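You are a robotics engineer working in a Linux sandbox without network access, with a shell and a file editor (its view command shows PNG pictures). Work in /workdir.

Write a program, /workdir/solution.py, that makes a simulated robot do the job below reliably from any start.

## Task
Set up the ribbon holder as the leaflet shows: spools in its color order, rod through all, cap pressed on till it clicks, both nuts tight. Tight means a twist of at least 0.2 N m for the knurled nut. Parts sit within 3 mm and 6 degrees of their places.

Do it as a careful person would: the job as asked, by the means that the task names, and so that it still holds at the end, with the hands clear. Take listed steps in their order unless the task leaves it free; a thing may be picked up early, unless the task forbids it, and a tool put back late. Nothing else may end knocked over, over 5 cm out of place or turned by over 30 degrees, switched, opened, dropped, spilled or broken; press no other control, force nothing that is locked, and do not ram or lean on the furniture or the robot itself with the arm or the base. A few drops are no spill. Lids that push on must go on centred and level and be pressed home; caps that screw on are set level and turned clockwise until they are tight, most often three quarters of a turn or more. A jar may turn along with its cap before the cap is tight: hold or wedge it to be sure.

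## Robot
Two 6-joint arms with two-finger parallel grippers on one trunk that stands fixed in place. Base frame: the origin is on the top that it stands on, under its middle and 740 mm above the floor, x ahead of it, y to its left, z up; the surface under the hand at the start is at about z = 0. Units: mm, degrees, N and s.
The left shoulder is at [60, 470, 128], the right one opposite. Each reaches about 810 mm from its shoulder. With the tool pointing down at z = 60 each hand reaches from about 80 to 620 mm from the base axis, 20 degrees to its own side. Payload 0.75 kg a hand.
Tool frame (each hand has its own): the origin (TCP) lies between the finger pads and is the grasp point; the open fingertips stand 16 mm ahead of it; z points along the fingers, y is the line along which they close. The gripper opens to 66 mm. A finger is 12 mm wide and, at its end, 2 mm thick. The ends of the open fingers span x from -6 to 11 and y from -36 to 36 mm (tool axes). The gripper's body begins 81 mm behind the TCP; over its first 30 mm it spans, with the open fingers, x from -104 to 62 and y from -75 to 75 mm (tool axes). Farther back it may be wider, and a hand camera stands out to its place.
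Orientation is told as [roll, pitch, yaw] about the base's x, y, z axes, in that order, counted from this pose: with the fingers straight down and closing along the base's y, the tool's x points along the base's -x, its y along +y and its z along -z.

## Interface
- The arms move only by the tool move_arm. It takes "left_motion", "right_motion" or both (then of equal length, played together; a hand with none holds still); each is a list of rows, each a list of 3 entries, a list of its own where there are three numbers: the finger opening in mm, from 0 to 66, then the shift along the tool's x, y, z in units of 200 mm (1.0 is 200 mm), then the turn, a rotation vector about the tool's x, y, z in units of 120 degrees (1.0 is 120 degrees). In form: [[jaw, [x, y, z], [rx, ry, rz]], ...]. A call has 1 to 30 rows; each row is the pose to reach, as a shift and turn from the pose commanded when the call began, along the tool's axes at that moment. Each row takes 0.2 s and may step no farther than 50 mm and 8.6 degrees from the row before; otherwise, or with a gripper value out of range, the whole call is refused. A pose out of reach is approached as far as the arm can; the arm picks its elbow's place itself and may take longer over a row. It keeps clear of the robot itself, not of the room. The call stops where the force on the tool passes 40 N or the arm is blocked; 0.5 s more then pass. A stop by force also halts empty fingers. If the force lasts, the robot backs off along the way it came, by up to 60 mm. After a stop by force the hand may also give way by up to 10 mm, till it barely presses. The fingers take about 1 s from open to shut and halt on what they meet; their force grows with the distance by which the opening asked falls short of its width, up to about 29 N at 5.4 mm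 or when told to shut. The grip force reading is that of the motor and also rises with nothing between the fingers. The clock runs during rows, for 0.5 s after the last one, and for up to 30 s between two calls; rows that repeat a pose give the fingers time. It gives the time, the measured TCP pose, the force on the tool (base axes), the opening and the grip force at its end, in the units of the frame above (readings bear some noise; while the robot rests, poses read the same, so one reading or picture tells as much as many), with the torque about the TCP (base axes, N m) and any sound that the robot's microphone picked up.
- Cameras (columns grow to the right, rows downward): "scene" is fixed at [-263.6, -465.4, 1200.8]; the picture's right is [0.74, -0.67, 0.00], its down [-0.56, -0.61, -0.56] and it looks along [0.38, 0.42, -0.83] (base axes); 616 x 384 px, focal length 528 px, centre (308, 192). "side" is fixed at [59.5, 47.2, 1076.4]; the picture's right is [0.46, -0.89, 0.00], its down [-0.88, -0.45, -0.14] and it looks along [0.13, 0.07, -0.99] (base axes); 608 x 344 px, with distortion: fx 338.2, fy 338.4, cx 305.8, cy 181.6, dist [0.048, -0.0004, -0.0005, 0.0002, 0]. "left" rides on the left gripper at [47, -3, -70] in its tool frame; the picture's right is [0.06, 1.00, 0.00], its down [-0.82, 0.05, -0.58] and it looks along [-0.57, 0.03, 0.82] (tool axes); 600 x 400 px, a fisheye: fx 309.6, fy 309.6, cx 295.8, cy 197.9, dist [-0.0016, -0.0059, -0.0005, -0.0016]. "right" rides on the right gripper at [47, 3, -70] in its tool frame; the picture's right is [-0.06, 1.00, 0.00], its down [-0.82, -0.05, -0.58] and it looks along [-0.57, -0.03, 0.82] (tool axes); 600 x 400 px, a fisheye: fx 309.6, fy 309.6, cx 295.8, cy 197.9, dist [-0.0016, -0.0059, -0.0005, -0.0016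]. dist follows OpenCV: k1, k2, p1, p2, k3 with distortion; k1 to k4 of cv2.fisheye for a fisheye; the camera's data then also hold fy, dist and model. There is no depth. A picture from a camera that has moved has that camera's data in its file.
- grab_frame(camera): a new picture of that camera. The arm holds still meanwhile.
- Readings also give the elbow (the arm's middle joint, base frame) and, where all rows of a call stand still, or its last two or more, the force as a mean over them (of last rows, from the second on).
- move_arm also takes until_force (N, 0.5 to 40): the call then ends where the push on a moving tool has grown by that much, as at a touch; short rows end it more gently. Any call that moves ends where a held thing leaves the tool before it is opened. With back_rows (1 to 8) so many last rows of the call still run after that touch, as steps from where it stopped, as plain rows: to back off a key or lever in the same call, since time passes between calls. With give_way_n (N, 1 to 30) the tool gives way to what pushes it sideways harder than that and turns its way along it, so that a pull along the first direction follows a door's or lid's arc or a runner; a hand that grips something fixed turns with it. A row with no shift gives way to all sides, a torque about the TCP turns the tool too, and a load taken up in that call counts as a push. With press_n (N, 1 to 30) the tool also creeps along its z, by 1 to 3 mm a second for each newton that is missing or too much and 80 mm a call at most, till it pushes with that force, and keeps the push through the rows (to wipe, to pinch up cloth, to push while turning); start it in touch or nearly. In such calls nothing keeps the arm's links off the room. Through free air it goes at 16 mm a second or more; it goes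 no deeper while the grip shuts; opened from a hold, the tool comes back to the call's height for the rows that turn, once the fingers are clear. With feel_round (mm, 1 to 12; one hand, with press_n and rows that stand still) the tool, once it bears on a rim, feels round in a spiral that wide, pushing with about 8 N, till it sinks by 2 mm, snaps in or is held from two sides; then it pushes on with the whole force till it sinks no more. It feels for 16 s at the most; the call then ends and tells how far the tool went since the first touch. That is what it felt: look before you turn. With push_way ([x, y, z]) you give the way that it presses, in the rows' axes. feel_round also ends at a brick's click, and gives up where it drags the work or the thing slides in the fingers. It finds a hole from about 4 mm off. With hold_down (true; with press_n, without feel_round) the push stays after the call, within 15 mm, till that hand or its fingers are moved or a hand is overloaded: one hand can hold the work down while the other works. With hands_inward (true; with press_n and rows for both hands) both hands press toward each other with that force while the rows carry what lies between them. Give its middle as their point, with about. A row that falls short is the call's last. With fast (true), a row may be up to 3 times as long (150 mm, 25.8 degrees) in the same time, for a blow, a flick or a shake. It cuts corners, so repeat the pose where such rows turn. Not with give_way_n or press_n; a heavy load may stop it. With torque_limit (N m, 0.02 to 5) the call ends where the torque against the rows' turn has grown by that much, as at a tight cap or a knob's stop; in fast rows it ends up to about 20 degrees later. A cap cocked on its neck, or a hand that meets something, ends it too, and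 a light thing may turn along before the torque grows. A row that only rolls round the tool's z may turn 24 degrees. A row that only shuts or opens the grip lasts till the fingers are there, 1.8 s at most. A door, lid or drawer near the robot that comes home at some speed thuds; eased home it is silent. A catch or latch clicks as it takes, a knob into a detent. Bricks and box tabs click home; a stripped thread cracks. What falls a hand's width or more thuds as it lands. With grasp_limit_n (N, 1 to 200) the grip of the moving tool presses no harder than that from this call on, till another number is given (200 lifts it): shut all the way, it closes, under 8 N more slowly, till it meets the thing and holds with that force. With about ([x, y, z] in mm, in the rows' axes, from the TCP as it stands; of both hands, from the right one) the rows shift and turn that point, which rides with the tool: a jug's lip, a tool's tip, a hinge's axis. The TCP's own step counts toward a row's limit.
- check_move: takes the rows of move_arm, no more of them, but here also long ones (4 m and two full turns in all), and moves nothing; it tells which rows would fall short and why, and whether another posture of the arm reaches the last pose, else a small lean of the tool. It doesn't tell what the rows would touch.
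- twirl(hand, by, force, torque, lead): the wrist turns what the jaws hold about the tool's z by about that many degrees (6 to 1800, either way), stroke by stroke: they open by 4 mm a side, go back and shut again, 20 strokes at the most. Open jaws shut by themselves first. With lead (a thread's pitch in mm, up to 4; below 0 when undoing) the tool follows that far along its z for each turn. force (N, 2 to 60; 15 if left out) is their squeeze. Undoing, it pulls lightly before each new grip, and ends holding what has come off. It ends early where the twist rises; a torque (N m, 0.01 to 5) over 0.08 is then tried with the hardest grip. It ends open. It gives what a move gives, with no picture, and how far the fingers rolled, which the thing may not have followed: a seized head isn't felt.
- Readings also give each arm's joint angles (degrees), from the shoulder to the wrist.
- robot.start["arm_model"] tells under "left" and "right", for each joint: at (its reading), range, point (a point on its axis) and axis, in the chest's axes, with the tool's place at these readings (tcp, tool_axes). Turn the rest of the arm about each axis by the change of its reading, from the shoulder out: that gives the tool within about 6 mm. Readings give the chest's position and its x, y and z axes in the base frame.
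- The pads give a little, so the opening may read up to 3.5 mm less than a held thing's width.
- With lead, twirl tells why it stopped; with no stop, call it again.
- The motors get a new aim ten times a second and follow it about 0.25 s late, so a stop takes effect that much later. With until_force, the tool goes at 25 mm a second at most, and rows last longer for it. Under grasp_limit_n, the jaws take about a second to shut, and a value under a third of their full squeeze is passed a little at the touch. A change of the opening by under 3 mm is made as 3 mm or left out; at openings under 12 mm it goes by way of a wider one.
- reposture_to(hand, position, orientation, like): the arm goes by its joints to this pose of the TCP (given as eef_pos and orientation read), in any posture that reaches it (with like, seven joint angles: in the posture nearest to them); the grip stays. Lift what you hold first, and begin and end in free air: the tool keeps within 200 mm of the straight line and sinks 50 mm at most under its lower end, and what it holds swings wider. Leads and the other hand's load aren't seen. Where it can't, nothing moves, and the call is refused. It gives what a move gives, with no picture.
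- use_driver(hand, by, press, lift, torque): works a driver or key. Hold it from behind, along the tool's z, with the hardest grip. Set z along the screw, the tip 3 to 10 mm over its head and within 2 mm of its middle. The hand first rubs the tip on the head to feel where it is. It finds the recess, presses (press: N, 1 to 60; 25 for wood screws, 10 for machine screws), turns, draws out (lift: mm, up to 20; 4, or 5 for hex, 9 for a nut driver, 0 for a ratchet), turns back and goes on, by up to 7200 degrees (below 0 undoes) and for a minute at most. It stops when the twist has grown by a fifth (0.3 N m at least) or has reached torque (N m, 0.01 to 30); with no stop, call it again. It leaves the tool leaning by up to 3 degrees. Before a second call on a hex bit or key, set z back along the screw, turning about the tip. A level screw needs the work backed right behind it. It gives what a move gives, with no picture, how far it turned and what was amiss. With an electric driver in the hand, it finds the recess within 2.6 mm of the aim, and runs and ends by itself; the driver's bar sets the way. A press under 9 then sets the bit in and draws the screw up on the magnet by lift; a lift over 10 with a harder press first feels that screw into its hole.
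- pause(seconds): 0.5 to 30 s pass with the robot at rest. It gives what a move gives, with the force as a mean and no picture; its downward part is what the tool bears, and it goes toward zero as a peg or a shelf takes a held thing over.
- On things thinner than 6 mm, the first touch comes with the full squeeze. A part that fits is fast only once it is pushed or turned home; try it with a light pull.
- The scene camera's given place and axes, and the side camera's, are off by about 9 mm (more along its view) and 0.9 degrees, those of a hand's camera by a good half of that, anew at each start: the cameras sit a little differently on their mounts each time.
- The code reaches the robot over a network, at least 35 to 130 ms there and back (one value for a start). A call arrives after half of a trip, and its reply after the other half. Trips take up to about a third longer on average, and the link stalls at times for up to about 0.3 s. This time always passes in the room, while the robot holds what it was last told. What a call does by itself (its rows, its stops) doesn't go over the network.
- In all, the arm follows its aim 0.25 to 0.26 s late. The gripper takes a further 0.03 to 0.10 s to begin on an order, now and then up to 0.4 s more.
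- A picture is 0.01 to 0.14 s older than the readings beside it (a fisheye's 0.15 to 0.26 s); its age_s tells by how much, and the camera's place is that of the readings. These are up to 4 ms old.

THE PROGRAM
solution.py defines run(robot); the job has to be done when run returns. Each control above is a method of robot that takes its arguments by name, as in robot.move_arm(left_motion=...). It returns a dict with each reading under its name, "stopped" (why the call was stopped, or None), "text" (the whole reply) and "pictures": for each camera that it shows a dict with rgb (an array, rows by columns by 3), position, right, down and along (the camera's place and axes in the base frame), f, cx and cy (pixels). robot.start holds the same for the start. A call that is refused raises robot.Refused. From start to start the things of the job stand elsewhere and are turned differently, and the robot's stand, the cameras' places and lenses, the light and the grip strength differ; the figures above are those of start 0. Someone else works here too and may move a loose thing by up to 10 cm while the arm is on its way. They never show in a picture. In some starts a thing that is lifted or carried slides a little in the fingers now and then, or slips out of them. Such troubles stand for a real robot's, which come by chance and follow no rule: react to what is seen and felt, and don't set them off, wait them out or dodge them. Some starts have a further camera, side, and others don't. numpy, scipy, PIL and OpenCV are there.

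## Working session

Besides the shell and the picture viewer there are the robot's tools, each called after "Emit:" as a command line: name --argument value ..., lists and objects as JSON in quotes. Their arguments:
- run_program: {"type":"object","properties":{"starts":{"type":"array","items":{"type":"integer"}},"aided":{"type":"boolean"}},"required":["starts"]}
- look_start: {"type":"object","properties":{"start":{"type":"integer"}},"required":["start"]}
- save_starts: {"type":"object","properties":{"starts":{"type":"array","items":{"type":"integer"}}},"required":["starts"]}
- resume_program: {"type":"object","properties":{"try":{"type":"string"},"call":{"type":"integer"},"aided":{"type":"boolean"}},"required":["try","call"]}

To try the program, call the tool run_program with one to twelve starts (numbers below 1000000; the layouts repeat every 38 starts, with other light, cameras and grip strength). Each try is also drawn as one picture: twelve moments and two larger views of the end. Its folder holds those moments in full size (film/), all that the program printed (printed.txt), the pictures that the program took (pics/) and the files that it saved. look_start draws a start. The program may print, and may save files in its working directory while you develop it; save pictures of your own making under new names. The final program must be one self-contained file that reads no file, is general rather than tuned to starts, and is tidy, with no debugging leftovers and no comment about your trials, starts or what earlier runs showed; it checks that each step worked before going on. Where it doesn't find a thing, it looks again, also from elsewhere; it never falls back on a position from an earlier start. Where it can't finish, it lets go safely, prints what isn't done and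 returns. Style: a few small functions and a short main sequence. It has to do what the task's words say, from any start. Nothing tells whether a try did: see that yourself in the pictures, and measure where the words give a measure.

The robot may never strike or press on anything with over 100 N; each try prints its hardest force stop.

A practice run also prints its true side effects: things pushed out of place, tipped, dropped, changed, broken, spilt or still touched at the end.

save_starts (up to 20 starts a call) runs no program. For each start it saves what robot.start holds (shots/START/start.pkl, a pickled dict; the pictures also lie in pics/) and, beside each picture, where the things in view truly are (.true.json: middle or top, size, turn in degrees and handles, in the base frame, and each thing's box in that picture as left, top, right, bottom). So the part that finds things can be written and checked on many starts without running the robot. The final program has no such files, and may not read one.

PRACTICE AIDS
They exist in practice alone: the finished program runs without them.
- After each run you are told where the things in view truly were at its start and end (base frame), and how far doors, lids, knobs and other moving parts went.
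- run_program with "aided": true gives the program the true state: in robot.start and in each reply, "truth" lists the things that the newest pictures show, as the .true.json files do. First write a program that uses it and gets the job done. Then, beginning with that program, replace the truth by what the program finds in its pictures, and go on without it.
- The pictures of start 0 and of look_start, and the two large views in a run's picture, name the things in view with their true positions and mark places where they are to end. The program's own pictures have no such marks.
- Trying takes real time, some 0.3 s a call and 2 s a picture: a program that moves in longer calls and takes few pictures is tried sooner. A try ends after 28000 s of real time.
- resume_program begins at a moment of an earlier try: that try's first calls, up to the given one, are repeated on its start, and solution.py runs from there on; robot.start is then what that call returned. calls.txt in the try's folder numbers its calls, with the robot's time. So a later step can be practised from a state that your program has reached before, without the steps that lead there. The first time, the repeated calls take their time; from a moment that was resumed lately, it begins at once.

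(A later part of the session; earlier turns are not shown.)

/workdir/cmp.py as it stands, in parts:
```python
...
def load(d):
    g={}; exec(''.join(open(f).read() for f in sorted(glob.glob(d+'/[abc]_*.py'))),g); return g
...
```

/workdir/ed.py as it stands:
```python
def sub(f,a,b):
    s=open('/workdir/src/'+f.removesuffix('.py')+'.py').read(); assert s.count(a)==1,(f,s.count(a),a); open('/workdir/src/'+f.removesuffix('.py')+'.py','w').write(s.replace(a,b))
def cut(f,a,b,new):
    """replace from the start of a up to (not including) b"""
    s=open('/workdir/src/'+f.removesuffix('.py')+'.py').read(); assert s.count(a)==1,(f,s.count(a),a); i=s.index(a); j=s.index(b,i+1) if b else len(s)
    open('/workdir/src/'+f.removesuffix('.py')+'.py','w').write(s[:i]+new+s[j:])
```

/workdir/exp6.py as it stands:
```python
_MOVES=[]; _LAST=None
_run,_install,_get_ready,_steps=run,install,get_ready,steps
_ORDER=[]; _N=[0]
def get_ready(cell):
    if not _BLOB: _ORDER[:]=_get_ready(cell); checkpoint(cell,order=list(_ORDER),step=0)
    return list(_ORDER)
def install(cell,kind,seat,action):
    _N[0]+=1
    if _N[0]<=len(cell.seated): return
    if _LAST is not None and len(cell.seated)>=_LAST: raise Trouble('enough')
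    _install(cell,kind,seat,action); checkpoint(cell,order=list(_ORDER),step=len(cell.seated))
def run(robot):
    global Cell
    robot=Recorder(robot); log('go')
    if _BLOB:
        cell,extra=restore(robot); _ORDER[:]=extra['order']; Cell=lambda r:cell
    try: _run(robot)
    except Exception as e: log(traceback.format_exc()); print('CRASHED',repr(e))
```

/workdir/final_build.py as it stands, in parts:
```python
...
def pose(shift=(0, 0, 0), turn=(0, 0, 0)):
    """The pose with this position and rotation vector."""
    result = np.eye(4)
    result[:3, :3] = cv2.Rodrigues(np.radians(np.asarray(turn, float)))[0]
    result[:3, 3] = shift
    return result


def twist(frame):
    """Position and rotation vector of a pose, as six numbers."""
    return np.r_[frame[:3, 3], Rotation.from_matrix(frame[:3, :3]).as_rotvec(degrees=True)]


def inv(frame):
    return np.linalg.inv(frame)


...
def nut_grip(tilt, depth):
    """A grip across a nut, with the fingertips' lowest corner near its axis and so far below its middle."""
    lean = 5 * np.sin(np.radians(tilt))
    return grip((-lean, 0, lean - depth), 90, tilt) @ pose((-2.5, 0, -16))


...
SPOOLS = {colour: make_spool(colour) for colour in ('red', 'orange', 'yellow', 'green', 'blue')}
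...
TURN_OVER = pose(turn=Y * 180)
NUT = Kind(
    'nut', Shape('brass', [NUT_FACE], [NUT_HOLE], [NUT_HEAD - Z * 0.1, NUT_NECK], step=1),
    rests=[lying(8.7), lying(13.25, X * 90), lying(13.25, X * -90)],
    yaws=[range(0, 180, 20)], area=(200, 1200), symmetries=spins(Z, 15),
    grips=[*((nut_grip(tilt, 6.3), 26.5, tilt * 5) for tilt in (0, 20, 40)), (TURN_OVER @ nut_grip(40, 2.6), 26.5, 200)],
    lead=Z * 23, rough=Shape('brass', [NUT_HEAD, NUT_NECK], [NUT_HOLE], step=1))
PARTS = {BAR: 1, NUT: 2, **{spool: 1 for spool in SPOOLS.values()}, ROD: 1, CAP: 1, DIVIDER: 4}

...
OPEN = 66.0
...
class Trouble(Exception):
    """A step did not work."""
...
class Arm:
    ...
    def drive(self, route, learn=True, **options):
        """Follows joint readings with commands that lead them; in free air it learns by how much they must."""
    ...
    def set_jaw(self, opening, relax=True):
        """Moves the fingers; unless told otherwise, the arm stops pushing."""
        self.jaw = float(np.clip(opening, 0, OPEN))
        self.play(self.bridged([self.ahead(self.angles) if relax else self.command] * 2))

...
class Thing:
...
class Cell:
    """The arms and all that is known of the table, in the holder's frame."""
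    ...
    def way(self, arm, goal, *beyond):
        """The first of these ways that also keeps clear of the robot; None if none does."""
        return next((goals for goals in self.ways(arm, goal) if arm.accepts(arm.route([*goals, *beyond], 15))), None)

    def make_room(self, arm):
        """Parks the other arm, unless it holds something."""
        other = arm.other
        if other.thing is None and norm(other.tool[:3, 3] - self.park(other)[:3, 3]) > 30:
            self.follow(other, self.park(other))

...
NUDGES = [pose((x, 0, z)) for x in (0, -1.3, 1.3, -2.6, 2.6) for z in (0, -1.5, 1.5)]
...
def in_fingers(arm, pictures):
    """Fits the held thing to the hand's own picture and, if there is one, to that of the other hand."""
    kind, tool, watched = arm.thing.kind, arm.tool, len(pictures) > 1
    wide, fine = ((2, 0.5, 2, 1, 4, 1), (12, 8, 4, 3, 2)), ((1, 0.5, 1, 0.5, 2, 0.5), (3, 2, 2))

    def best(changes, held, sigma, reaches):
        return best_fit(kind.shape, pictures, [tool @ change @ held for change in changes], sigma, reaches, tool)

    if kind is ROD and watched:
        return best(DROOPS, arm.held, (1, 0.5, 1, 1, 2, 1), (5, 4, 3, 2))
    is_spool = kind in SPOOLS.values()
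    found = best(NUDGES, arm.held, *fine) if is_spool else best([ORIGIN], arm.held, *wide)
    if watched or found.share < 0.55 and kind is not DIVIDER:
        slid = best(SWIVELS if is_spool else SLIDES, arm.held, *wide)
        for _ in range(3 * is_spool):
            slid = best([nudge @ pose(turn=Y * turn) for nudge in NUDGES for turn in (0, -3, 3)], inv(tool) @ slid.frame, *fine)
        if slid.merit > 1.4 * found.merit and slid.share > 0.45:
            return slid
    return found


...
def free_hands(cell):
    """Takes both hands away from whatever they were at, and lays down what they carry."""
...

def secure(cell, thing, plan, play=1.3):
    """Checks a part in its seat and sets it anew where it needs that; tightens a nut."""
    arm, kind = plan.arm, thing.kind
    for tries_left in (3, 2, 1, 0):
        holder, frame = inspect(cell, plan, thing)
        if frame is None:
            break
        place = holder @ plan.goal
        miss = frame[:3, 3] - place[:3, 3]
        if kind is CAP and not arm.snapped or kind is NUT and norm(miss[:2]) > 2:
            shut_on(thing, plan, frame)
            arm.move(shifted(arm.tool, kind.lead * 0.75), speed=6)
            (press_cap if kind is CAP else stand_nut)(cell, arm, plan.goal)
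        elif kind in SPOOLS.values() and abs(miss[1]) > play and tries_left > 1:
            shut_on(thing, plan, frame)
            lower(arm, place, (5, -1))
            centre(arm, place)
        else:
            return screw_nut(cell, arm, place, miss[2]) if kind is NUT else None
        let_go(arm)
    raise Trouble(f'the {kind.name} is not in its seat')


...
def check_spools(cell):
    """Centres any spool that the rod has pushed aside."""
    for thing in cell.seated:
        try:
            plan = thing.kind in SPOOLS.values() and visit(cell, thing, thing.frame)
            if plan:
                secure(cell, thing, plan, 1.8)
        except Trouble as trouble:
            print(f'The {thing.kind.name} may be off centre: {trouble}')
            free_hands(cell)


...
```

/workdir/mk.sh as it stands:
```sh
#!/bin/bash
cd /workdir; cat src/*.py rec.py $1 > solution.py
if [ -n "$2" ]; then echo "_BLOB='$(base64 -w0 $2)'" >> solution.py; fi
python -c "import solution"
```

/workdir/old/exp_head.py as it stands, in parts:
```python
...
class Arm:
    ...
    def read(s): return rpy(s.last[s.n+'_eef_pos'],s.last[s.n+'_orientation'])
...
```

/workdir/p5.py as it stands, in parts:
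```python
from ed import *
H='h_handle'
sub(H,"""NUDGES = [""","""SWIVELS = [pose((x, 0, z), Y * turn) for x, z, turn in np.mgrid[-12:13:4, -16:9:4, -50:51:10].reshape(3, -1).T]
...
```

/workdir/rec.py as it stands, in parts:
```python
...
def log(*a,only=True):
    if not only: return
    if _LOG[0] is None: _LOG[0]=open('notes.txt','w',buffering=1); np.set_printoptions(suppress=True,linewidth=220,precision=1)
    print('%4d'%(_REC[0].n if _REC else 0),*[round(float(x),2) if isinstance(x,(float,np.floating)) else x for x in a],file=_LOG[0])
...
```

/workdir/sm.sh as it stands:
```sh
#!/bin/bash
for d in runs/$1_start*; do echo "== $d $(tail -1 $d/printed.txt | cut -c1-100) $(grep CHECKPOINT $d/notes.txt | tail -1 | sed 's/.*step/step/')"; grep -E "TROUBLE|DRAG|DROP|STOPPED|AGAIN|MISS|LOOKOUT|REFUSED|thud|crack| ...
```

Emit:
run_program --starts '[67,68,69,70,71,72,73,74,75,76]'

```text
start 67: the program ran to its end; ended at 1534 s after 945 calls; force stops 0; side effects: none; picture: runs/051_start67/film.png
truly, at the start (base frame, mm): spool divider middle [108.0, 338.0, 27.0], turned -79.0 degrees; spool divider middle [115.0, 305.0, 27.0], turned -79.0 degrees; spool divider middle [122.0, 272.0, 27.0], turned -79.0 degrees; spool divider middle [129.0, 238.0, 27.0], turned -79.0 degrees; small ribbon spool middle [329.0, -197.0, 33.0], turned 169.0 degrees; small ribbon spool middle [361.0, -35.0, 33.0], turned 169.0 degrees; small ribbon spool middle [318.0, -251.0, 33.0], turned 169.0 degrees; small ribbon spool middle [350.0, -89.0, 33.0], turned 169.0 degrees; small ribbon spool middle [340.0, -143.0, 33.0], turned 169.0 degrees; spool rod middle [438.0, -180.0, 22.0], turned -174.0 degrees; guide bar middle [197.0, 1.0, 6.0], turned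 -92.0 degrees; rod cap middle [446.0, 233.0, 11.0], turned -163.0 degrees; knurled nut middle [266.0, 283.0, 7.0], turned -126.0 degrees; knurled nut middle [402.0, 467.0, 7.0], turned -171.0 degrees; spool cradle middle [338.0, -143.0, 7.0], turned -101.0 degrees; rod rest middle [439.0, -182.0, 12.0], turned -84.0 degrees
truly, at the end (base frame, mm): spool divider middle [348.0, 167.0, 34.0], turned -90.0 degrees; spool divider middle [348.0, 129.0, 34.0], turned -90.0 degrees; spool divider middle [349.0, 91.0, 34.0], turned -90.0 degrees; spool divider middle [348.0, 53.0, 34.0], turned -90.0 degrees; small ribbon spool middle [347.0, 186.0, 40.0], turned -180.0 degrees; small ribbon spool middle [347.0, 147.0, 40.0], turned 180.0 degrees; small ribbon spool middle [349.0, 109.0, 40.0], turned 180.0 degrees; small ribbon spool middle [349.0, 72.0, 40.0], turned -180.0 degrees; small ribbon spool middle [346.0, 34.0, 40.0], turned 0.0 degrees; spool rod middle [347.0, 106.0, 39.0], turned 180.0 degrees; guide bar middle [271.0, 109.0, 25.0], turned -90.0 degrees; rod cap middle [348.0, 224.0, 39.0], turned 1.0 degrees; knurled nut middle [270.0, 192.0, 37.0], turned 133.0 degrees; knurled nut middle [270.0, 28.0, 37.0], turned 96.0 degrees; globe middle [268.0, -490.0, 45.0], turned -90.0 degrees; spool cradle middle [338.0, -143.0, 7.0], turned -101.0 degrees
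The ribbon holder is set up.

start 68: the program ran to its end; ended at 1417 s after 921 calls; force stops 0; side effects: none; picture: runs/051_start68/film.png
truly, at the start (base frame, mm): spool divider middle [306.0, 406.0, 27.0], turned -109.0 degrees; spool divider middle [295.0, 373.0, 27.0], turned -109.0 degrees; spool divider middle [285.0, 341.0, 27.0], turned -109.0 degrees; spool divider middle [274.0, 309.0, 27.0], turned -109.0 degrees; small ribbon spool middle [221.0, -151.0, 33.0], turned -159.0 degrees; small ribbon spool middle [162.0, 4.0, 33.0], turned -159.0 degrees; small ribbon spool middle [240.0, -202.0, 33.0], turned -159.0 degrees; small ribbon spool middle [182.0, -48.0, 33.0], turned -159.0 degrees; small ribbon spool middle [201.0, -99.0, 33.0], turned -159.0 degrees; spool rod middle [465.0, -135.0, 22.0], turned -177.0 degrees; guide bar middle [350.0, -137.0, 6.0], turned 100.0 degrees; rod cap middle [293.0, 254.0, 11.0], turned 156.0 degrees; knurled nut middle [411.0, 145.0, 7.0], turned -95.0 degrees; knurled nut middle [230.0, 101.0, 7.0], turned -24.0 degrees; spool cradle middle [200.0, -100.0, 7.0], turned -69.0 degrees; rod rest middle [466.0, -137.0, 12.0], turned -87.0 degrees
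truly, at the end (base frame, mm): spool divider middle [348.0, 129.0, 34.0], turned -90.0 degrees; spool divider middle [348.0, 167.0, 34.0], turned -90.0 degrees; spool divider middle [348.0, 91.0, 34.0], turned -90.0 degrees; spool divider middle [348.0, 53.0, 34.0], turned -90.0 degrees; small ribbon spool middle [348.0, 186.0, 40.0], turned -180.0 degrees; small ribbon spool middle [349.0, 148.0, 40.0], turned -180.0 degrees; small ribbon spool middle [350.0, 109.0, 40.0], turned 180.0 degrees; small ribbon spool middle [350.0, 72.0, 40.0], turned -180.0 degrees; small ribbon spool middle [348.0, 34.0, 40.0], turned 0.0 degrees; spool rod middle [347.0, 106.0, 39.0], turned 180.0 degrees; guide bar middle [270.0, 109.0, 25.0], turned -90.0 degrees; rod cap middle [347.0, 224.0, 39.0], turned 2.0 degrees; knurled nut middle [270.0, 28.0, 37.0], turned 135.0 degrees; knurled nut middle [270.0, 192.0, 37.0], turned -159.0 degrees; divider block middle [290.0, 357.0, 8.0], turned -108.0 degrees; globe middle [268.0, -490.0, 45.0], turned -90.0 degrees
The ribbon holder is set up.

start 69: the program ran to its end; ended at 1491 s after 926 calls; force stops 0; side effects: none; picture: runs/051_start69/film.png
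truly, at the start (base frame, mm): spool divider middle [269.0, 414.0, 27.0], turned -72.0 degrees; spool divider middle [280.0, 382.0, 27.0], turned -72.0 degrees; spool divider middle [290.0, 349.0, 27.0], turned -72.0 degrees; spool divider middle [301.0, 317.0, 27.0], turned -72.0 degrees; small ribbon spool middle [306.0, -219.0, 33.0], turned -166.0 degrees; small ribbon spool middle [267.0, -59.0, 33.0], turned -166.0 degrees; small ribbon spool middle [320.0, -272.0, 33.0], turned -166.0 degrees; small ribbon spool middle [280.0, -112.0, 33.0], turned -166.0 degrees; small ribbon spool middle [293.0, -165.0, 33.0], turned -166.0 degrees; spool rod middle [389.0, -222.0, 22.0], turned 180.0 degrees; guide bar middle [435.0, 25.0, 6.0], turned 105.0 degrees; rod cap middle [369.0, 273.0, 11.0], turned 153.0 degrees; knurled nut middle [141.0, 220.0, 7.0], turned 172.0 degrees; knurled nut middle [383.0, 433.0, 7.0], turned 59.0 degrees; divider block middle [285.0, 365.0, 8.0], turned -72.0 degrees; spool cradle middle [292.0, -166.0, 7.0], turned -76.0 degrees
truly, at the end (base frame, mm): spool divider middle [348.0, 167.0, 34.0], turned -90.0 degrees; spool divider middle [348.0, 129.0, 34.0], turned -90.0 degrees; spool divider middle [349.0, 91.0, 34.0], turned -90.0 degrees; spool divider middle [348.0, 54.0, 34.0], turned -90.0 degrees; small ribbon spool middle [349.0, 185.0, 40.0], turned -180.0 degrees; small ribbon spool middle [350.0, 149.0, 40.0], turned 180.0 degrees; small ribbon spool middle [348.0, 111.0, 40.0], turned 180.0 degrees; small ribbon spool middle [347.0, 71.0, 40.0], turned 180.0 degrees; small ribbon spool middle [350.0, 34.0, 40.0], turned 180.0 degrees; spool rod middle [348.0, 106.0, 39.0], turned 180.0 degrees; guide bar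 middle [270.0, 110.0, 25.0], turned -90.0 degrees; rod cap middle [348.0, 224.0, 39.0], turned 2.0 degrees; knurled nut middle [270.0, 192.0, 37.0], turned 127.0 degrees; knurled nut middle [270.0, 28.0, 37.0], turned -14.0 degrees; divider block middle [285.0, 364.0, 8.0], turned -72.0 degrees; rod rest middle [390.0, -224.0, 12.0], turned -90.0 degrees
The ribbon holder is set up.

start 70: the program ran to its end; ended at 1760 s after 1008 calls; force stops 0; side effects: none; picture: runs/051_start70/film.png
truly, at the start (base frame, mm): spool divider middle [184.0, 254.0, 27.0], turned -85.0 degrees; spool divider middle [187.0, 220.0, 27.0], turned -85.0 degrees; spool divider middle [190.0, 186.0, 27.0], turned -85.0 degrees; spool divider middle [193.0, 152.0, 27.0], turned -85.0 degrees; small ribbon spool middle [267.0, -268.0, 33.0], turned -176.0 degrees; small ribbon spool middle [257.0, -103.0, 33.0], turned -176.0 degrees; small ribbon spool middle [271.0, -323.0, 33.0], turned -176.0 degrees; small ribbon spool middle [260.0, -158.0, 33.0], turned -176.0 degrees; small ribbon spool middle [264.0, -213.0, 33.0], turned -176.0 degrees; spool rod middle [402.0, -210.0, 22.0], turned 167.0 degrees; guide bar middle [435.0, 42.0, 6.0], turned -87.0 degrees; rod cap middle [339.0, 311.0, 11.0], turned 179.0 degrees; knurled nut middle [487.0, 407.0, 7.0], turned 60.0 degrees; knurled nut middle [264.0, 309.0, 7.0], turned -66.0 degrees; spool cradle middle [262.0, -213.0, 7.0], turned -86.0 degrees; rod rest middle [402.0, -212.0, 12.0], turned -103.0 degrees
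truly, at the end (base frame, mm): spool divider middle [348.0, 167.0, 34.0], turned -90.0 degrees; spool divider middle [348.0, 129.0, 34.0], turned -90.0 degrees; spool divider middle [348.0, 91.0, 34.0], turned -90.0 degrees; spool divider middle [348.0, 53.0, 34.0], turned -90.0 degrees; small ribbon spool middle [350.0, 185.0, 40.0], turned -180.0 degrees; small ribbon spool middle [348.0, 148.0, 40.0], turned -180.0 degrees; small ribbon spool middle [348.0, 109.0, 40.0], turned 180.0 degrees; small ribbon spool middle [348.0, 72.0, 40.0], turned 180.0 degrees; small ribbon spool middle [350.0, 33.0, 40.0], turned -180.0 degrees; spool rod middle [348.0, 106.0, 39.0], turned -180.0 degrees; guide bar middle [271.0, 110.0, 25.0], turned -90.0 degrees; rod cap middle [348.0, 224.0, 39.0], turned 1.0 degrees; knurled nut middle [270.0, 28.0, 37.0], turned -13.0 degrees; knurled nut middle [270.0, 192.0, 37.0], turned -115.0 degrees; spool cradle middle [264.0, -213.0, 7.0], turned -86.0 degrees; globe middle [268.0, -490.0, 45.0], turned -90.0 degrees
The ribbon holder is set up.

start 71: the program ran to its end; ended at 1501 s after 921 calls; force stops 0; side effects: none; picture: runs/051_start71/film.png
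truly, at the start (base frame, mm): spool divider middle [132.0, 283.0, 27.0], turned -77.0 degrees; spool divider middle [139.0, 250.0, 27.0], turned -77.0 degrees; spool divider middle [147.0, 217.0, 27.0], turned -77.0 degrees; spool divider middle [154.0, 184.0, 27.0], turned -77.0 degrees; small ribbon spool middle [287.0, -252.0, 33.0], turned 167.0 degrees; small ribbon spool middle [323.0, -91.0, 33.0], turned 167.0 degrees; small ribbon spool middle [275.0, -305.0, 33.0], turned 167.0 degrees; small ribbon spool middle [311.0, -144.0, 33.0], turned 167.0 degrees; small ribbon spool middle [299.0, -198.0, 33.0], turned 167.0 degrees; spool rod middle [413.0, -135.0, 22.0], turned -179.0 degrees; guide bar middle [437.0, 156.0, 6.0], turned -88.0 degrees; rod cap middle [368.0, 249.0, 11.0], turned 163.0 degrees; knurled nut middle [496.0, 269.0, 7.0], turned -163.0 degrees; knurled nut middle [449.0, 342.0, 7.0], turned -43.0 degrees; rod rest middle [413.0, -137.0, 12.0], turned -89.0 degrees; leaflet middle [575.0, 13.0, 133.0], turned -90.0 degrees
truly, at the end (base frame, mm): spool divider middle [348.0, 167.0, 34.0], turned -90.0 degrees; spool divider middle [349.0, 129.0, 34.0], turned -90.0 degrees; spool divider middle [348.0, 91.0, 34.0], turned -90.0 degrees; spool divider middle [348.0, 53.0, 34.0], turned -90.0 degrees; small ribbon spool middle [349.0, 186.0, 40.0], turned -180.0 degrees; small ribbon spool middle [350.0, 147.0, 40.0], turned -180.0 degrees; small ribbon spool middle [350.0, 109.0, 40.0], turned 180.0 degrees; small ribbon spool middle [349.0, 71.0, 40.0], turned 180.0 degrees; small ribbon spool middle [348.0, 34.0, 40.0], turned 180.0 degrees; spool rod middle [348.0, 106.0, 39.0], turned 180.0 degrees; guide bar middle [271.0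, 110.0, 25.0], turned -90.0 degrees; rod cap middle [348.0, 224.0, 39.0], turned 1.0 degrees; knurled nut middle [270.0, 28.0, 37.0], turned 10.0 degrees; knurled nut middle [270.0, 192.0, 37.0], turned -159.0 degrees; spool cradle middle [298.0, -198.0, 7.0], turned -103.0 degrees; globe middle [268.0, -490.0, 45.0], turned -90.0 degrees
The ribbon holder is set up.

start 72: the program ran to its end; ended at 1417 s after 903 calls; force stops 0; side effects: none; picture: runs/051_start72/film.png
truly, at the start (base frame, mm): spool divider middle [210.0, 337.0, 27.0], turned -118.0 degrees; spool divider middle [194.0, 307.0, 27.0], turned -118.0 degrees; spool divider middle [178.0, 277.0, 27.0], turned -118.0 degrees; spool divider middle [162.0, 247.0, 27.0], turned -118.0 degrees; small ribbon spool middle [172.0, -206.0, 33.0], turned 178.0 degrees; small ribbon spool middle [177.0, -41.0, 33.0], turned 178.0 degrees; small ribbon spool middle [170.0, -261.0, 33.0], turned 178.0 degrees; small ribbon spool middle [175.0, -96.0, 33.0], turned 178.0 degrees; small ribbon spool middle [173.0, -151.0, 33.0], turned 178.0 degrees; spool rod middle [431.0, -84.0, 22.0], turned -178.0 degrees; guide bar middle [317.0, -224.0, 6.0], turned 84.0 degrees; rod cap middle [302.0, 268.0, 11.0], turned -179.0 degrees; knurled nut middle [399.0, 246.0, 7.0], turned 38.0 degrees; knurled nut middle [319.0, 327.0, 7.0], turned 12.0 degrees; rod rest middle [432.0, -86.0, 12.0], turned -88.0 degrees; divider block middle [186.0, 292.0, 8.0], turned -118.0 degrees
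truly, at the end (base frame, mm): spool divider middle [348.0, 167.0, 34.0], turned -90.0 degrees; spool divider middle [348.0, 129.0, 34.0], turned -90.0 degrees; spool divider middle [348.0, 91.0, 34.0], turned -90.0 degrees; spool divider middle [348.0, 53.0, 34.0], turned -90.0 degrees; small ribbon spool middle [348.0, 186.0, 40.0], turned -180.0 degrees; small ribbon spool middle [350.0, 148.0, 40.0], turned -180.0 degrees; small ribbon spool middle [350.0, 109.0, 40.0], turned -180.0 degrees; small ribbon spool middle [347.0, 73.0, 40.0], turned -180.0 degrees; small ribbon spool middle [348.0, 35.0, 40.0], turned -180.0 degrees; spool rod middle [348.0, 106.0, 39.0], turned 180.0 degrees; guide bar middle [270.0, 110.0, 25.0], turned -90.0 degrees; rod cap middle [348.0, 224.0, 39.0], turned 179.0 degrees; knurled nut middle [270.0, 28.0, 37.0], turned -116.0 degrees; knurled nut middle [270.0, 192.0, 37.0], turned -95.0 degrees; globe middle [268.0, -490.0, 45.0], turned -90.0 degrees; divider block middle [185.0, 291.0, 8.0], turned -118.0 degrees
The ribbon holder is set up.

start 73: the program ran to its end; ended at 1641 s after 1024 calls; force stops 0; side effects: none; picture: runs/051_start73/film.png
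truly, at the start (base frame, mm): spool divider middle [148.0, 290.0, 27.0], turned -98.0 degrees; spool divider middle [144.0, 257.0, 27.0], turned -98.0 degrees; spool divider middle [139.0, 223.0, 27.0], turned -98.0 degrees; spool divider middle [135.0, 189.0, 27.0], turned -98.0 degrees; small ribbon spool middle [272.0, -297.0, 33.0], turned -177.0 degrees; small ribbon spool middle [264.0, -132.0, 33.0], turned -177.0 degrees; small ribbon spool middle [274.0, -352.0, 33.0], turned -177.0 degrees; small ribbon spool middle [266.0, -187.0, 33.0], turned -177.0 degrees; small ribbon spool middle [269.0, -242.0, 33.0], turned -177.0 degrees; spool rod middle [419.0, -213.0, 22.0], turned 155.0 degrees; guide bar middle [310.0, -34.0, 6.0], turned -7.0 degrees; rod cap middle [229.0, 263.0, 11.0], turned -163.0 degrees; knurled nut middle [425.0, 73.0, 7.0], turned 118.0 degrees; knurled nut middle [427.0, 355.0, 7.0], turned 169.0 degrees; spool cradle middle [268.0, -242.0, 7.0], turned -87.0 degrees; rod rest middle [419.0, -215.0, 12.0], turned -115.0 degrees
truly, at the end (base frame, mm): spool divider middle [348.0, 167.0, 34.0], turned -90.0 degrees; spool divider middle [348.0, 129.0, 34.0], turned -90.0 degrees; spool divider middle [348.0, 91.0, 34.0], turned -90.0 degrees; spool divider middle [348.0, 53.0, 34.0], turned -90.0 degrees; small ribbon spool middle [350.0, 185.0, 40.0], turned 180.0 degrees; small ribbon spool middle [349.0, 148.0, 40.0], turned -178.0 degrees; small ribbon spool middle [350.0, 109.0, 40.0], turned -180.0 degrees; small ribbon spool middle [350.0, 72.0, 40.0], turned 180.0 degrees; small ribbon spool middle [350.0, 35.0, 40.0], turned 180.0 degrees; spool rod middle [348.0, 106.0, 39.0], turned 180.0 degrees; guide bar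 middle [271.0, 110.0, 25.0], turned 90.0 degrees; rod cap middle [348.0, 224.0, 39.0], turned 178.0 degrees; knurled nut middle [270.0, 28.0, 37.0], turned 149.0 degrees; knurled nut middle [270.0, 192.0, 37.0], turned 143.0 degrees; spool cradle middle [268.0, -242.0, 7.0], turned -87.0 degrees; globe middle [268.0, -490.0, 45.0], turned -90.0 degrees
The ribbon holder is set up.

start 74: the program ran to its end; ended at 1432 s after 878 calls; force stops 0; side effects: none; picture: runs/051_start74/film.png
truly, at the start (base frame, mm): spool divider middle [217.0, 289.0, 27.0], turned -121.0 degrees; spool divider middle [200.0, 260.0, 27.0], turned -121.0 degrees; spool divider middle [182.0, 231.0, 27.0], turned -121.0 degrees; spool divider middle [165.0, 201.0, 27.0], turned -121.0 degrees; small ribbon spool middle [154.0, -182.0, 33.0], turned 178.0 degrees; small ribbon spool middle [160.0, -17.0, 33.0], turned 178.0 degrees; small ribbon spool middle [151.0, -237.0, 33.0], turned 178.0 degrees; small ribbon spool middle [158.0, -72.0, 33.0], turned 178.0 degrees; small ribbon spool middle [156.0, -127.0, 33.0], turned 178.0 degrees; spool rod middle [350.0, -211.0, 22.0], turned 162.0 degrees; guide bar middle [457.0, 1.0, 6.0], turned -83.0 degrees; rod cap middle [388.0, 345.0, 11.0], turned -135.0 degrees; knurled nut middle [369.0, 431.0, 7.0], turned 66.0 degrees; knurled nut middle [217.0, 101.0, 7.0], turned -90.0 degrees; spool cradle middle [155.0, -127.0, 7.0], turned -92.0 degrees; rod rest middle [350.0, -214.0, 12.0], turned -108.0 degrees
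truly, at the end (base frame, mm): spool divider middle [347.0, 167.0, 34.0], turned -90.0 degrees; spool divider middle [347.0, 129.0, 34.0], turned -90.0 degrees; spool divider middle [348.0, 91.0, 34.0], turned -90.0 degrees; spool divider middle [348.0, 53.0, 34.0], turned -90.0 degrees; small ribbon spool middle [350.0, 185.0, 40.0], turned -180.0 degrees; small ribbon spool middle [350.0, 150.0, 40.0], turned 180.0 degrees; small ribbon spool middle [348.0, 110.0, 40.0], turned 180.0 degrees; small ribbon spool middle [350.0, 73.0, 40.0], turned 180.0 degrees; small ribbon spool middle [349.0, 34.0, 40.0], turned -180.0 degrees; spool rod middle [348.0, 106.0, 39.0], turned 180.0 degrees; guide bar middle [271.0, 109.0, 25.0], turned 90.0 degrees; rod cap middle [348.0, 224.0, 39.0], turned 0.0 degrees; knurled nut middle [270.0, 192.0, 37.0], turned -73.0 degrees; knurled nut middle [270.0, 28.0, 37.0], turned 150.0 degrees; rod rest middle [349.0, -213.0, 12.0], turned -108.0 degrees; globe middle [268.0, -490.0, 45.0], turned -90.0 degrees
The ribbon holder is set up.

start 75: the program ran to its end; ended at 1624 s after 1005 calls; force stops 0; side effects: none; picture: runs/051_start75/film.png
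truly, at the start (base frame, mm): spool divider middle [208.0, 398.0, 27.0], turned -57.0 degrees; spool divider middle [227.0, 369.0, 27.0], turned -57.0 degrees; spool divider middle [245.0, 341.0, 27.0], turned -57.0 degrees; spool divider middle [264.0, 312.0, 27.0], turned -57.0 degrees; small ribbon spool middle [125.0, -250.0, 33.0], turned 147.0 degrees; small ribbon spool middle [214.0, -111.0, 33.0], turned 147.0 degrees; small ribbon spool middle [96.0, -296.0, 33.0], turned 147.0 degrees; small ribbon spool middle [185.0, -157.0, 33.0], turned 147.0 degrees; small ribbon spool middle [155.0, -203.0, 33.0], turned 147.0 degrees; spool rod middle [348.0, -163.0, 22.0], turned -154.0 degrees; guide bar middle [423.0, 82.0, 6.0], turned -88.0 degrees; rod cap middle [318.0, 243.0, 11.0], turned 174.0 degrees; knurled nut middle [420.0, 371.0, 7.0], turned -134.0 degrees; knurled nut middle [363.0, 421.0, 7.0], turned -92.0 degrees; rod rest middle [349.0, -164.0, 12.0], turned -64.0 degrees; divider block middle [236.0, 355.0, 8.0], turned -57.0 degrees
truly, at the end (base frame, mm): spool divider middle [348.0, 167.0, 34.0], turned -90.0 degrees; spool divider middle [349.0, 130.0, 34.0], turned -90.0 degrees; spool divider middle [347.0, 92.0, 34.0], turned -90.0 degrees; spool divider middle [347.0, 53.0, 34.0], turned -90.0 degrees; small ribbon spool middle [350.0, 187.0, 40.0], turned -180.0 degrees; small ribbon spool middle [347.0, 147.0, 40.0], turned -180.0 degrees; small ribbon spool middle [346.0, 109.0, 40.0], turned 0.0 degrees; small ribbon spool middle [347.0, 73.0, 40.0], turned 180.0 degrees; small ribbon spool middle [348.0, 35.0, 40.0], turned -180.0 degrees; spool rod middle [347.0, 106.0, 39.0], turned 180.0 degrees; guide bar middle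 [271.0, 110.0, 25.0], turned -90.0 degrees; rod cap middle [347.0, 224.0, 39.0], turned 8.0 degrees; knurled nut middle [270.0, 28.0, 37.0], turned 109.0 degrees; knurled nut middle [270.0, 192.0, 37.0], turned -165.0 degrees; divider block middle [243.0, 344.0, 8.0], turned -58.0 degrees; globe middle [268.0, -490.0, 45.0], turned -90.0 degrees
The ribbon holder is set up.

start 76: the program ran to its end; ended at 1397 s after 911 calls; force stops 0; side effects: none; picture: runs/051_start76/film.png
truly, at the start (base frame, mm): spool divider middle [158.0, 368.0, 27.0], turned -61.0 degrees; spool divider middle [174.0, 338.0, 27.0], turned -61.0 degrees; spool divider middle [191.0, 308.0, 27.0], turned -61.0 degrees; spool divider middle [207.0, 279.0, 27.0], turned -61.0 degrees; small ribbon spool middle [168.0, -135.0, 33.0], turned -160.0 degrees; small ribbon spool middle [112.0, 20.0, 33.0], turned -160.0 degrees; small ribbon spool middle [187.0, -186.0, 33.0], turned -160.0 degrees; small ribbon spool middle [131.0, -31.0, 33.0], turned -160.0 degrees; small ribbon spool middle [149.0, -83.0, 33.0], turned -160.0 degrees; spool rod middle [355.0, -167.0, 22.0], turned -158.0 degrees; guide bar middle [436.0, 134.0, 6.0], turned -96.0 degrees; rod cap middle [309.0, 354.0, 11.0], turned -156.0 degrees; knurled nut middle [468.0, 377.0, 7.0], turned 56.0 degrees; knurled nut middle [303.0, 461.0, 7.0], turned 140.0 degrees; globe collar middle [418.0, -495.0, 8.0], turned -90.0 degrees; globe middle [268.0, -490.0, 45.0], turned -90.0 degrees
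truly, at the end (base frame, mm): spool divider middle [348.0, 167.0, 34.0], turned -90.0 degrees; spool divider middle [348.0, 129.0, 34.0], turned -90.0 degrees; spool divider middle [348.0, 91.0, 34.0], turned -90.0 degrees; spool divider middle [348.0, 53.0, 34.0], turned -90.0 degrees; small ribbon spool middle [350.0, 186.0, 40.0], turned -180.0 degrees; small ribbon spool middle [350.0, 147.0, 40.0], turned -180.0 degrees; small ribbon spool middle [350.0, 110.0, 40.0], turned 180.0 degrees; small ribbon spool middle [349.0, 72.0, 40.0], turned 180.0 degrees; small ribbon spool middle [350.0, 33.0, 40.0], turned 180.0 degrees; spool rod middle [347.0, 106.0, 39.0], turned 180.0 degrees; guide bar middle [271.0, 110.0, 25.0], turned -90.0 degrees; rod cap middle [347.0, 224.0, 39.0], turned 1.0 degrees; knurled nut middle [270.0, 28.0, 37.0], turned -44.0 degrees; knurled nut middle [270.0, 192.0, 37.0], turned 54.0 degrees; globe middle [268.0, -490.0, 45.0], turned -90.0 degrees; divider block middle [197.0, 295.0, 8.0], turned -63.0 degrees
The ribbon holder is set up.
```

```bash
cd /workdir; ./sm.sh 051 150 14 | grep -v laid; grep -h "twists" runs/051_start*/notes.txt | sed 's/np.float64//g' | awk '{print $NF}' | tr '\n' ' ' | cut -c1-900
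```

```text
== runs/051_start67 The ribbon holder is set up. step': 14} real 2270 clock 1492.2
 264 AGAIN
 405 AGAIN
 415 AGAIN
== runs/051_start68 The ribbon holder is set up. step': 14} real 2115 clock 1347.0
 876 AGAIN
 891 AGAIN
== runs/051_start69 The ribbon holder is set up. step': 14} real 2191 clock 1448.5
 346 AGAIN
== runs/051_start70 The ribbon holder is set up. step': 14} real 2553 clock 1717.6
== runs/051_start71 The ribbon holder is set up. step': 14} real 2296 clock 1459.3
== runs/051_start72 The ribbon holder is set up. step': 14} real 2057 clock 1377.0
 261 AGAIN
== runs/051_start73 The ribbon holder is set up. step': 14} real 2391 clock 1600.5
 346 AGAIN
== runs/051_start74 The ribbon holder is set up. step': 14} real 2151 clock 1388.7
== runs/051_start75 The ribbon holder is set up. step': 14} real 2369 clock 1581.6
== runs/051_start76 The ribbon holder is set up. step': 14} real 2120 clock 1355.2
[(0.09)] (0.4)] [(0.11)] (0.22)] (0.39)] [(0.08)] (0.44)] [(0.12)] (0.12)] (0.39)] [(0.1)] (0.35)] (0.41)] [(0.1)] (0.4)] [(0.09)] (0.29)] (0.35)] (0.4)] [(0.1)] (0.32)] (0.45)] [(0.08)] (0.38)] [(0.12)] (0.3)] (0.38)] [(0.33)] (0.32)] [(0.14)] (0.15)] (0.39)] [(0.1)] (0.15)] (0.37)] (0.41)] [(0.12)] (0.36)] (0.33)] [(0.34)] (0.38)] [(0.09)] (0.15)] (0.43)] [(0.11)] (0.28)] (0.33)] (0.37)] [(0.1)] (0.35)] (0.36)] [(0.11)] (0.39)] [(0.12)] (0.42)] 
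```

```bash
cd /workdir; for s in 74 75 69 70; do echo == $s; grep -E "check (cap|.*spool)" runs/051_start$s/notes.txt | tail -6 | cut -c1-120; done; ls start0 start0/pics; grep -c . runs/051_start75/notes.txt; grep -E "  cap |TEXT" runs/051_start75/notes.txt | cut -c1-200 | head -20
```

```text
== 74
 525   check cap 0.87 84 [-0.   1.4 -0.4] [-0.9 -0.2  1.6]
 853   check red spool 0.74 139 [ 2.  -0.6  0.6] [ 0.1 -0.   0. ]
 858   check orange spool 0.69 127 [1.6 1.3 0.7] [-0.  -0.  -0.1]
 863   check yellow spool 0.72 147 [-0.1 -0.1  0.9] [ 0.   0.  -0.1]
 868   check green spool 0.6 115 [1.8 0.7 0.6] [-0.2 -0.  -0.2]
 873   check blue spool 0.63 128 [ 0.9 -0.4  0.9] [ 0.  -0.   0.1]
== 75
 598   check cap 0.68 66 [-0.6  1.2 -0.3] [-0.   0.3  1.1]
 980   check red spool 0.77 134 [2.1 0.7 0.6] [0.1 0.  0.1]
 985   check orange spool 0.62 130 [-1.2 -1.   0.7] [0.2 0.  0.1]
 990   check yellow spool 0.65 137 [-1.7 -0.9  0.7] [0.2 0.  0.1]
 995   check green spool 0.61 118 [-0.8  0.4  0.6] [-0.   0.  -0.2]
1000   check blue spool 0.61 119 [-0.2  0.4  0.7] [-0.1  0.  -0.1]
== 69
 538   check cap 0.85 82 [ 0.2  1.4 -0.2] [-0.8  0.2  0.8]
 901   check red spool 0.66 132 [ 1.3 -0.5  0.6] [0.1 0.  0.1]
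 906   check orange spool 0.62 124 [1.9 0.7 0.7] [ 0.1  0.  -0.1]
 911   check yellow spool 0.69 137 [0.2 0.5 0.9] [ 0.   0.  -0.1]
 916   check green spool 0.56 122 [-1.  -1.   0.6] [-0.2  0.  -0.3]
 921   check blue spool 0.57 121 [ 2.  -0.7  0.7] [-0.1  0.  -0.2]
== 70
 579   check cap 0.8 77 [ 0.2  1.5 -0.2] [-0.7 -0.1  1.8]
 983   check red spool 0.74 144 [ 1.9 -0.7  0.7] [ 0.1 -0.   0.1]
 988   check orange spool 0.65 138 [-0.2 -0.8  0.9] [ 0.1 -0.   0. ]
 993   check yellow spool 0.67 147 [ 0.5 -1.1  0.9] [ 0.  -0.   0.1]
 998   check green spool 0.61 133 [ 0.4 -0.7  0.8] [-0.   0.   0.1]
1003   check blue spool 0.67 147 [ 1.9 -0.9  0.7] [ 0.   0.  -0.1]
start0:
pics

start0/pics:
000_left.json
000_left.png
000_right.json
000_right.png
000_scene.json
000_scene.png
000_side.json
000_side.png
462
 577   cap on [-0.7  9.5 -0.5 -0.1  0.1  0.4] [-5.3  3.   0.3]
 580   cap 8 [-0.   3.4 -0.4  0.2  0.1 -0.3] [-0.6 10.4 -1.6] other [  -0.2 -112.8   49.4] [ -1.8 -17.9  -0.7]
 582   cap 12 [ 0.1  3.3 -0.2  0.2  0.1 -0.3] [ 0.9 12.   0. ] other [  -0.4 -112.6   49.6] [  2.7 -17.1  -0.9]
 584   cap 16 [-0.4  3.  -0.2  0.3  0.1 -0.4] [ 0.9 17.5  0.2] other [  -0.3 -112.1   50. ] [ -1.2 -23.7  -2.6]
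 586   TEXT move_arm heard: snap
 586   cap 20 [-1.   1.7 -0.3  0.3  0.1 -0.3] [ 1.8 17.8 -0.4] other [  -0.4 -110.8   50.7] [  3.6 -25.1   0.1]
```

```bash
cd /workdir; ls shots | head -3; ls shots/0 shots/0/pics 2>/dev/null; python - <<'E'
import json,glob
f=sorted(glob.glob('/workdir/shots/*/pics/*side*.true.json'))[0]
d=json.load(open(f)); print(f, type(d), d.keys() if isinstance(d,dict) else len(d))
th=d['things'] if isinstance(d,dict) else d
for t in th: print({k:v for k,v in t.items() if k!='box'})
E
```

```text
0
1
10
shots/0:
pics
start.pkl

shots/0/pics:
000_left.json
000_left.png
000_left.true.json
000_right.json
000_right.png
000_right.true.json
000_scene.json
000_scene.png
000_scene.true.json
000_side.json
000_side.png
000_side.true.json
/workdir/shots/0/pics/000_side.true.json <class 'dict'> dict_keys(['time_s', 'things'])
{'name': 'spool divider', 'centre': [158.0, 368.0, 27.0], 'size': [4.0, 69.0, 44.0], 'yaw': -61.0, 'tilt': 0, 'foot_top_z': [5.0, 49.0]}
{'name': 'spool divider', 'centre': [174.0, 338.0, 27.0], 'size': [4.0, 69.0, 44.0], 'yaw': -61.0, 'tilt': 0, 'foot_top_z': [5.0, 49.0]}
{'name': 'spool divider', 'centre': [191.0, 308.0, 27.0], 'size': [4.0, 69.0, 44.0], 'yaw': -61.0, 'tilt': 0, 'foot_top_z': [5.0, 49.0]}
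{'name': 'spool divider', 'centre': [207.0, 279.0, 27.0], 'size': [4.0, 69.0, 44.0], 'yaw': -61.0, 'tilt': 0, 'foot_top_z': [5.0, 49.0]}
{'name': 'small ribbon spool', 'centre': [168.0, -135.0, 33.0], 'size': [56.0, 56.0, 28.0], 'yaw': -160.0, 'tilt': 90, 'foot_top_z': [4.0, 62.0]}
{'name': 'small ribbon spool', 'centre': [112.0, 20.0, 33.0], 'size': [56.0, 56.0, 28.0], 'yaw': -160.0, 'tilt': 90, 'foot_top_z': [4.0, 62.0]}
{'name': 'small ribbon spool', 'centre': [187.0, -186.0, 33.0], 'size': [56.0, 56.0, 28.0], 'yaw': -160.0, 'tilt': 90, 'foot_top_z': [4.0, 62.0]}
{'name': 'small ribbon spool', 'centre': [131.0, -31.0, 33.0], 'size': [56.0, 56.0, 28.0], 'yaw': -160.0, 'tilt': 90, 'foot_top_z': [4.0, 62.0]}
{'name': 'small ribbon spool', 'centre': [149.0, -83.0, 33.0], 'size': [56.0, 56.0, 28.0], 'yaw': -160.0, 'tilt': 90, 'foot_top_z': [4.0, 62.0]}
{'name': 'spool rod', 'centre': [355.0, -167.0, 22.0], 'size': [22.0, 22.0, 242.0], 'yaw': -158.0, 'tilt': 90, 'foot_top_z': [9.0, 35.0]}
{'name': 'guide bar', 'centre': [436.0, 134.0, 6.0], 'size': [194.0, 18.0, 11.0], 'yaw': -96.0, 'tilt': 0, 'foot_top_z': [0.0, 11.0]}
{'name': 'rod cap', 'centre': [309.0, 354.0, 11.0], 'size': [22.0, 22.0, 24.0], 'yaw': -156.0, 'tilt': 90, 'foot_top_z': [0.0, 22.0]}
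{'name': 'knurled nut', 'centre': [468.0, 377.0, 7.0], 'size': [27.0, 27.0, 13.0], 'yaw': 56.0, 'tilt': 0, 'foot_top_z': [0.0, 13.0]}
{'name': 'knurled nut', 'centre': [303.0, 461.0, 7.0], 'size': [27.0, 27.0, 13.0], 'yaw': 140.0, 'tilt': 0, 'foot_top_z': [0.0, 13.0]}
{'name': 'divider block', 'centre': [183.0, 323.0, 8.0], 'size': [130.0, 60.0, 16.0], 'yaw': -61.0, 'tilt': 0, 'foot_top_z': [0.0, 16.0]}
{'name': 'spool cradle', 'centre': [148.0, -83.0, 7.0], 'size': [270.0, 60.0, 14.0], 'yaw': -70.0, 'tilt': 0, 'foot_top_z': [0.0, 14.0]}
```

```bash
cd /workdir; cat > t90.py <<'E'
import glob,re,numpy as np
V=[];A=[]
for f in sorted(glob.glob('runs/04[4678]_start*/notes.txt')+glob.glob('runs/051_start*/notes.txt')):
    t=open(f).read()
    if "'step': 14" not in t: continue
    t=t[t.index("'step': 14"):]; last={}; first={}
    for m in re.finditer(r'check (\w+) spool \S+ \d+ \[(.*?)\]',t):
        v=[float(x) for x in m[2].split()]; first.setdefault(m[1],v); last.setdefault(m[1],[]).append(v)
    for k,v in last.items():
        V.append(v[-1]); 
        if len(v)>1: print(f[5:16],k,v)
V=np.array(V); print(len(V)); d=np.hypot(V[:,0],V[:,1]); print(np.sort(d)[-15:].round(2)); print(np.sort(abs(V[:,1]))[-25:]); print(V.mean(0),V.std(0))
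E
python t90.py
```

```text
048_start61 green [[1.6, 3.2, 0.2], [0.0, -0.3, 0.6]]
051_start68 red [[0.8, 3.2, 0.6], [-0.0, 0.7, 0.6]]
051_start68 orange [[-0.7, 3.2, 0.3], [0.8, 0.6, 0.6]]
190
[2.16 2.18 2.19 2.19 2.2  2.21 2.21 2.24 2.28 2.28 2.28 2.3  2.33 2.37
 2.39]
[0.9 0.9 1.  1.  1.  1.  1.  1.  1.  1.  1.1 1.1 1.1 1.1 1.1 1.1 1.1 1.1
 1.1 1.1 1.1 1.2 1.3 1.3 1.3]
[ 0.98631579 -0.23894737  0.67894737] [1.06257983 0.56322282 0.15071391]
```

```bash
cd /workdir; cp -r src old/src_051; cat > p6.py <<'E'
from ed import *
I='i_steps'
sub(I,"def secure(cell, thing, plan, play=1.3):","def secure(cell, thing, plan):")
sub(I,"abs(miss[1]) > play and","abs(miss[1]) > 1.35 and")
sub(I,"secure(cell, thing, plan, 1.8)","secure(cell, thing, plan)")
sub('h_handle',"""            slid = best([nudge @ pose(turn=Y * turn) for nudge in NUDGES for turn in (0, -3, 3)], inv(tool) @ slid.frame, *fine)
""","""            nudges = [nudge @ pose(turn=Y * turn) for nudge in NUDGES for turn in (0, -3, 3)]
            slid = best(nudges, inv(tool) @ slid.frame, *fine)
""")
sub('c_parts',"""    grips=[*((nut_grip(tilt, 6.3), 26.5, tilt * 5) for tilt in (0, 20, 40)), (TURN_OVER @ nut_grip(40, 2.6), 26.5, 200)],
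""","""    grips=[*((nut_grip(tilt, 6.3), 26.5, tilt * 5) for tilt in (0, 20, 40)),
           (TURN_OVER @ nut_grip(40, 2.6), 26.5, 200)],
""")
E
python p6.py; grep -n "secure(" src/*.py; cat exp6.py > exp8.py; cat >> exp8.py <<'E'
_RNG=np.random.default_rng()
_TODO={str(_RNG.choice(list(SPOOLS)))+' spool','guide bar','nut','cap','rod'}
_fetch=fetch; _travel=Cell.travel; _IN=[False]
def fetch(cell,thing,seat):
    _IN[0]=True
    try: return _fetch(cell,thing,seat)
    finally: _IN[0]=False
def _dropping(cell,arm,goal):
    if not(_IN[0] and arm.thing and arm.thing.kind.name in _TODO): return _travel(cell,arm,goal)
    name=arm.thing.kind.name; _TODO.discard(name); cell.make_room(arm)
    route=arm.route(cell.way(arm,goal)); k=max(2,int(len(route)*_RNG.uniform(0.15,0.7)))
    arm.drive(route[:k],learn=False); arm.thing=None; log('FORCED DROP',name,twist(arm.tool))
    arm.jaw=float(min(OPEN,arm.opening+8)); arm.drive(route[k-1:k+2],learn=False); arm.set_jaw(0)
    raise Trouble('forced drop')
Cell.travel=_dropping
_install2=install
def install(cell,kind,seat,action):
    try: _install2(cell,kind,seat,action)
    except Trouble as t:
        log('FAILED',kind.name,t); print('FAILED',kind.name,t); free_hands(cell)
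        if kind is not NUT: cell.seated.append(Thing(kind,seat))
E
./mk.sh exp8.py
```

```text
src/j_main.py:29:def secure(cell, thing, plan, play=1.3):
src/j_main.py:78:            secure(cell, thing, shift and recover(cell, thing, seat, shift) or put_in(cell, kind, seat, action))
src/j_main.py:92:                secure(cell, thing, plan, 1.8)
Traceback (most recent call last):
  File "/workdir/p6.py", line 3, in <module>
    sub(I,"def secure(cell, thing, plan, play=1.3):","def secure(cell, thing, plan):")
    ~~~^^^^^^^^^^^^^^^^^^^^^^^^^^^^^^^^^^^^^^^^^^^^^^^^^^^^^^^^^^^^^^^^^^^^^^^^^^^^^^^
  File "/workdir/ed.py", line 2, in sub
    s=open('/workdir/src/'+f.removesuffix('.py')+'.py').read(); assert s.count(a)==1,(f,s.count(a),a); open('/workdir/src/'+f.removesuffix('.py')+'.py','w').write(s.replace(a,b))
                                                                       ^^^^^^^^^^^^^
AssertionError: ('i_steps', 0, 'def secure(cell, thing, plan, play=1.3):')
```

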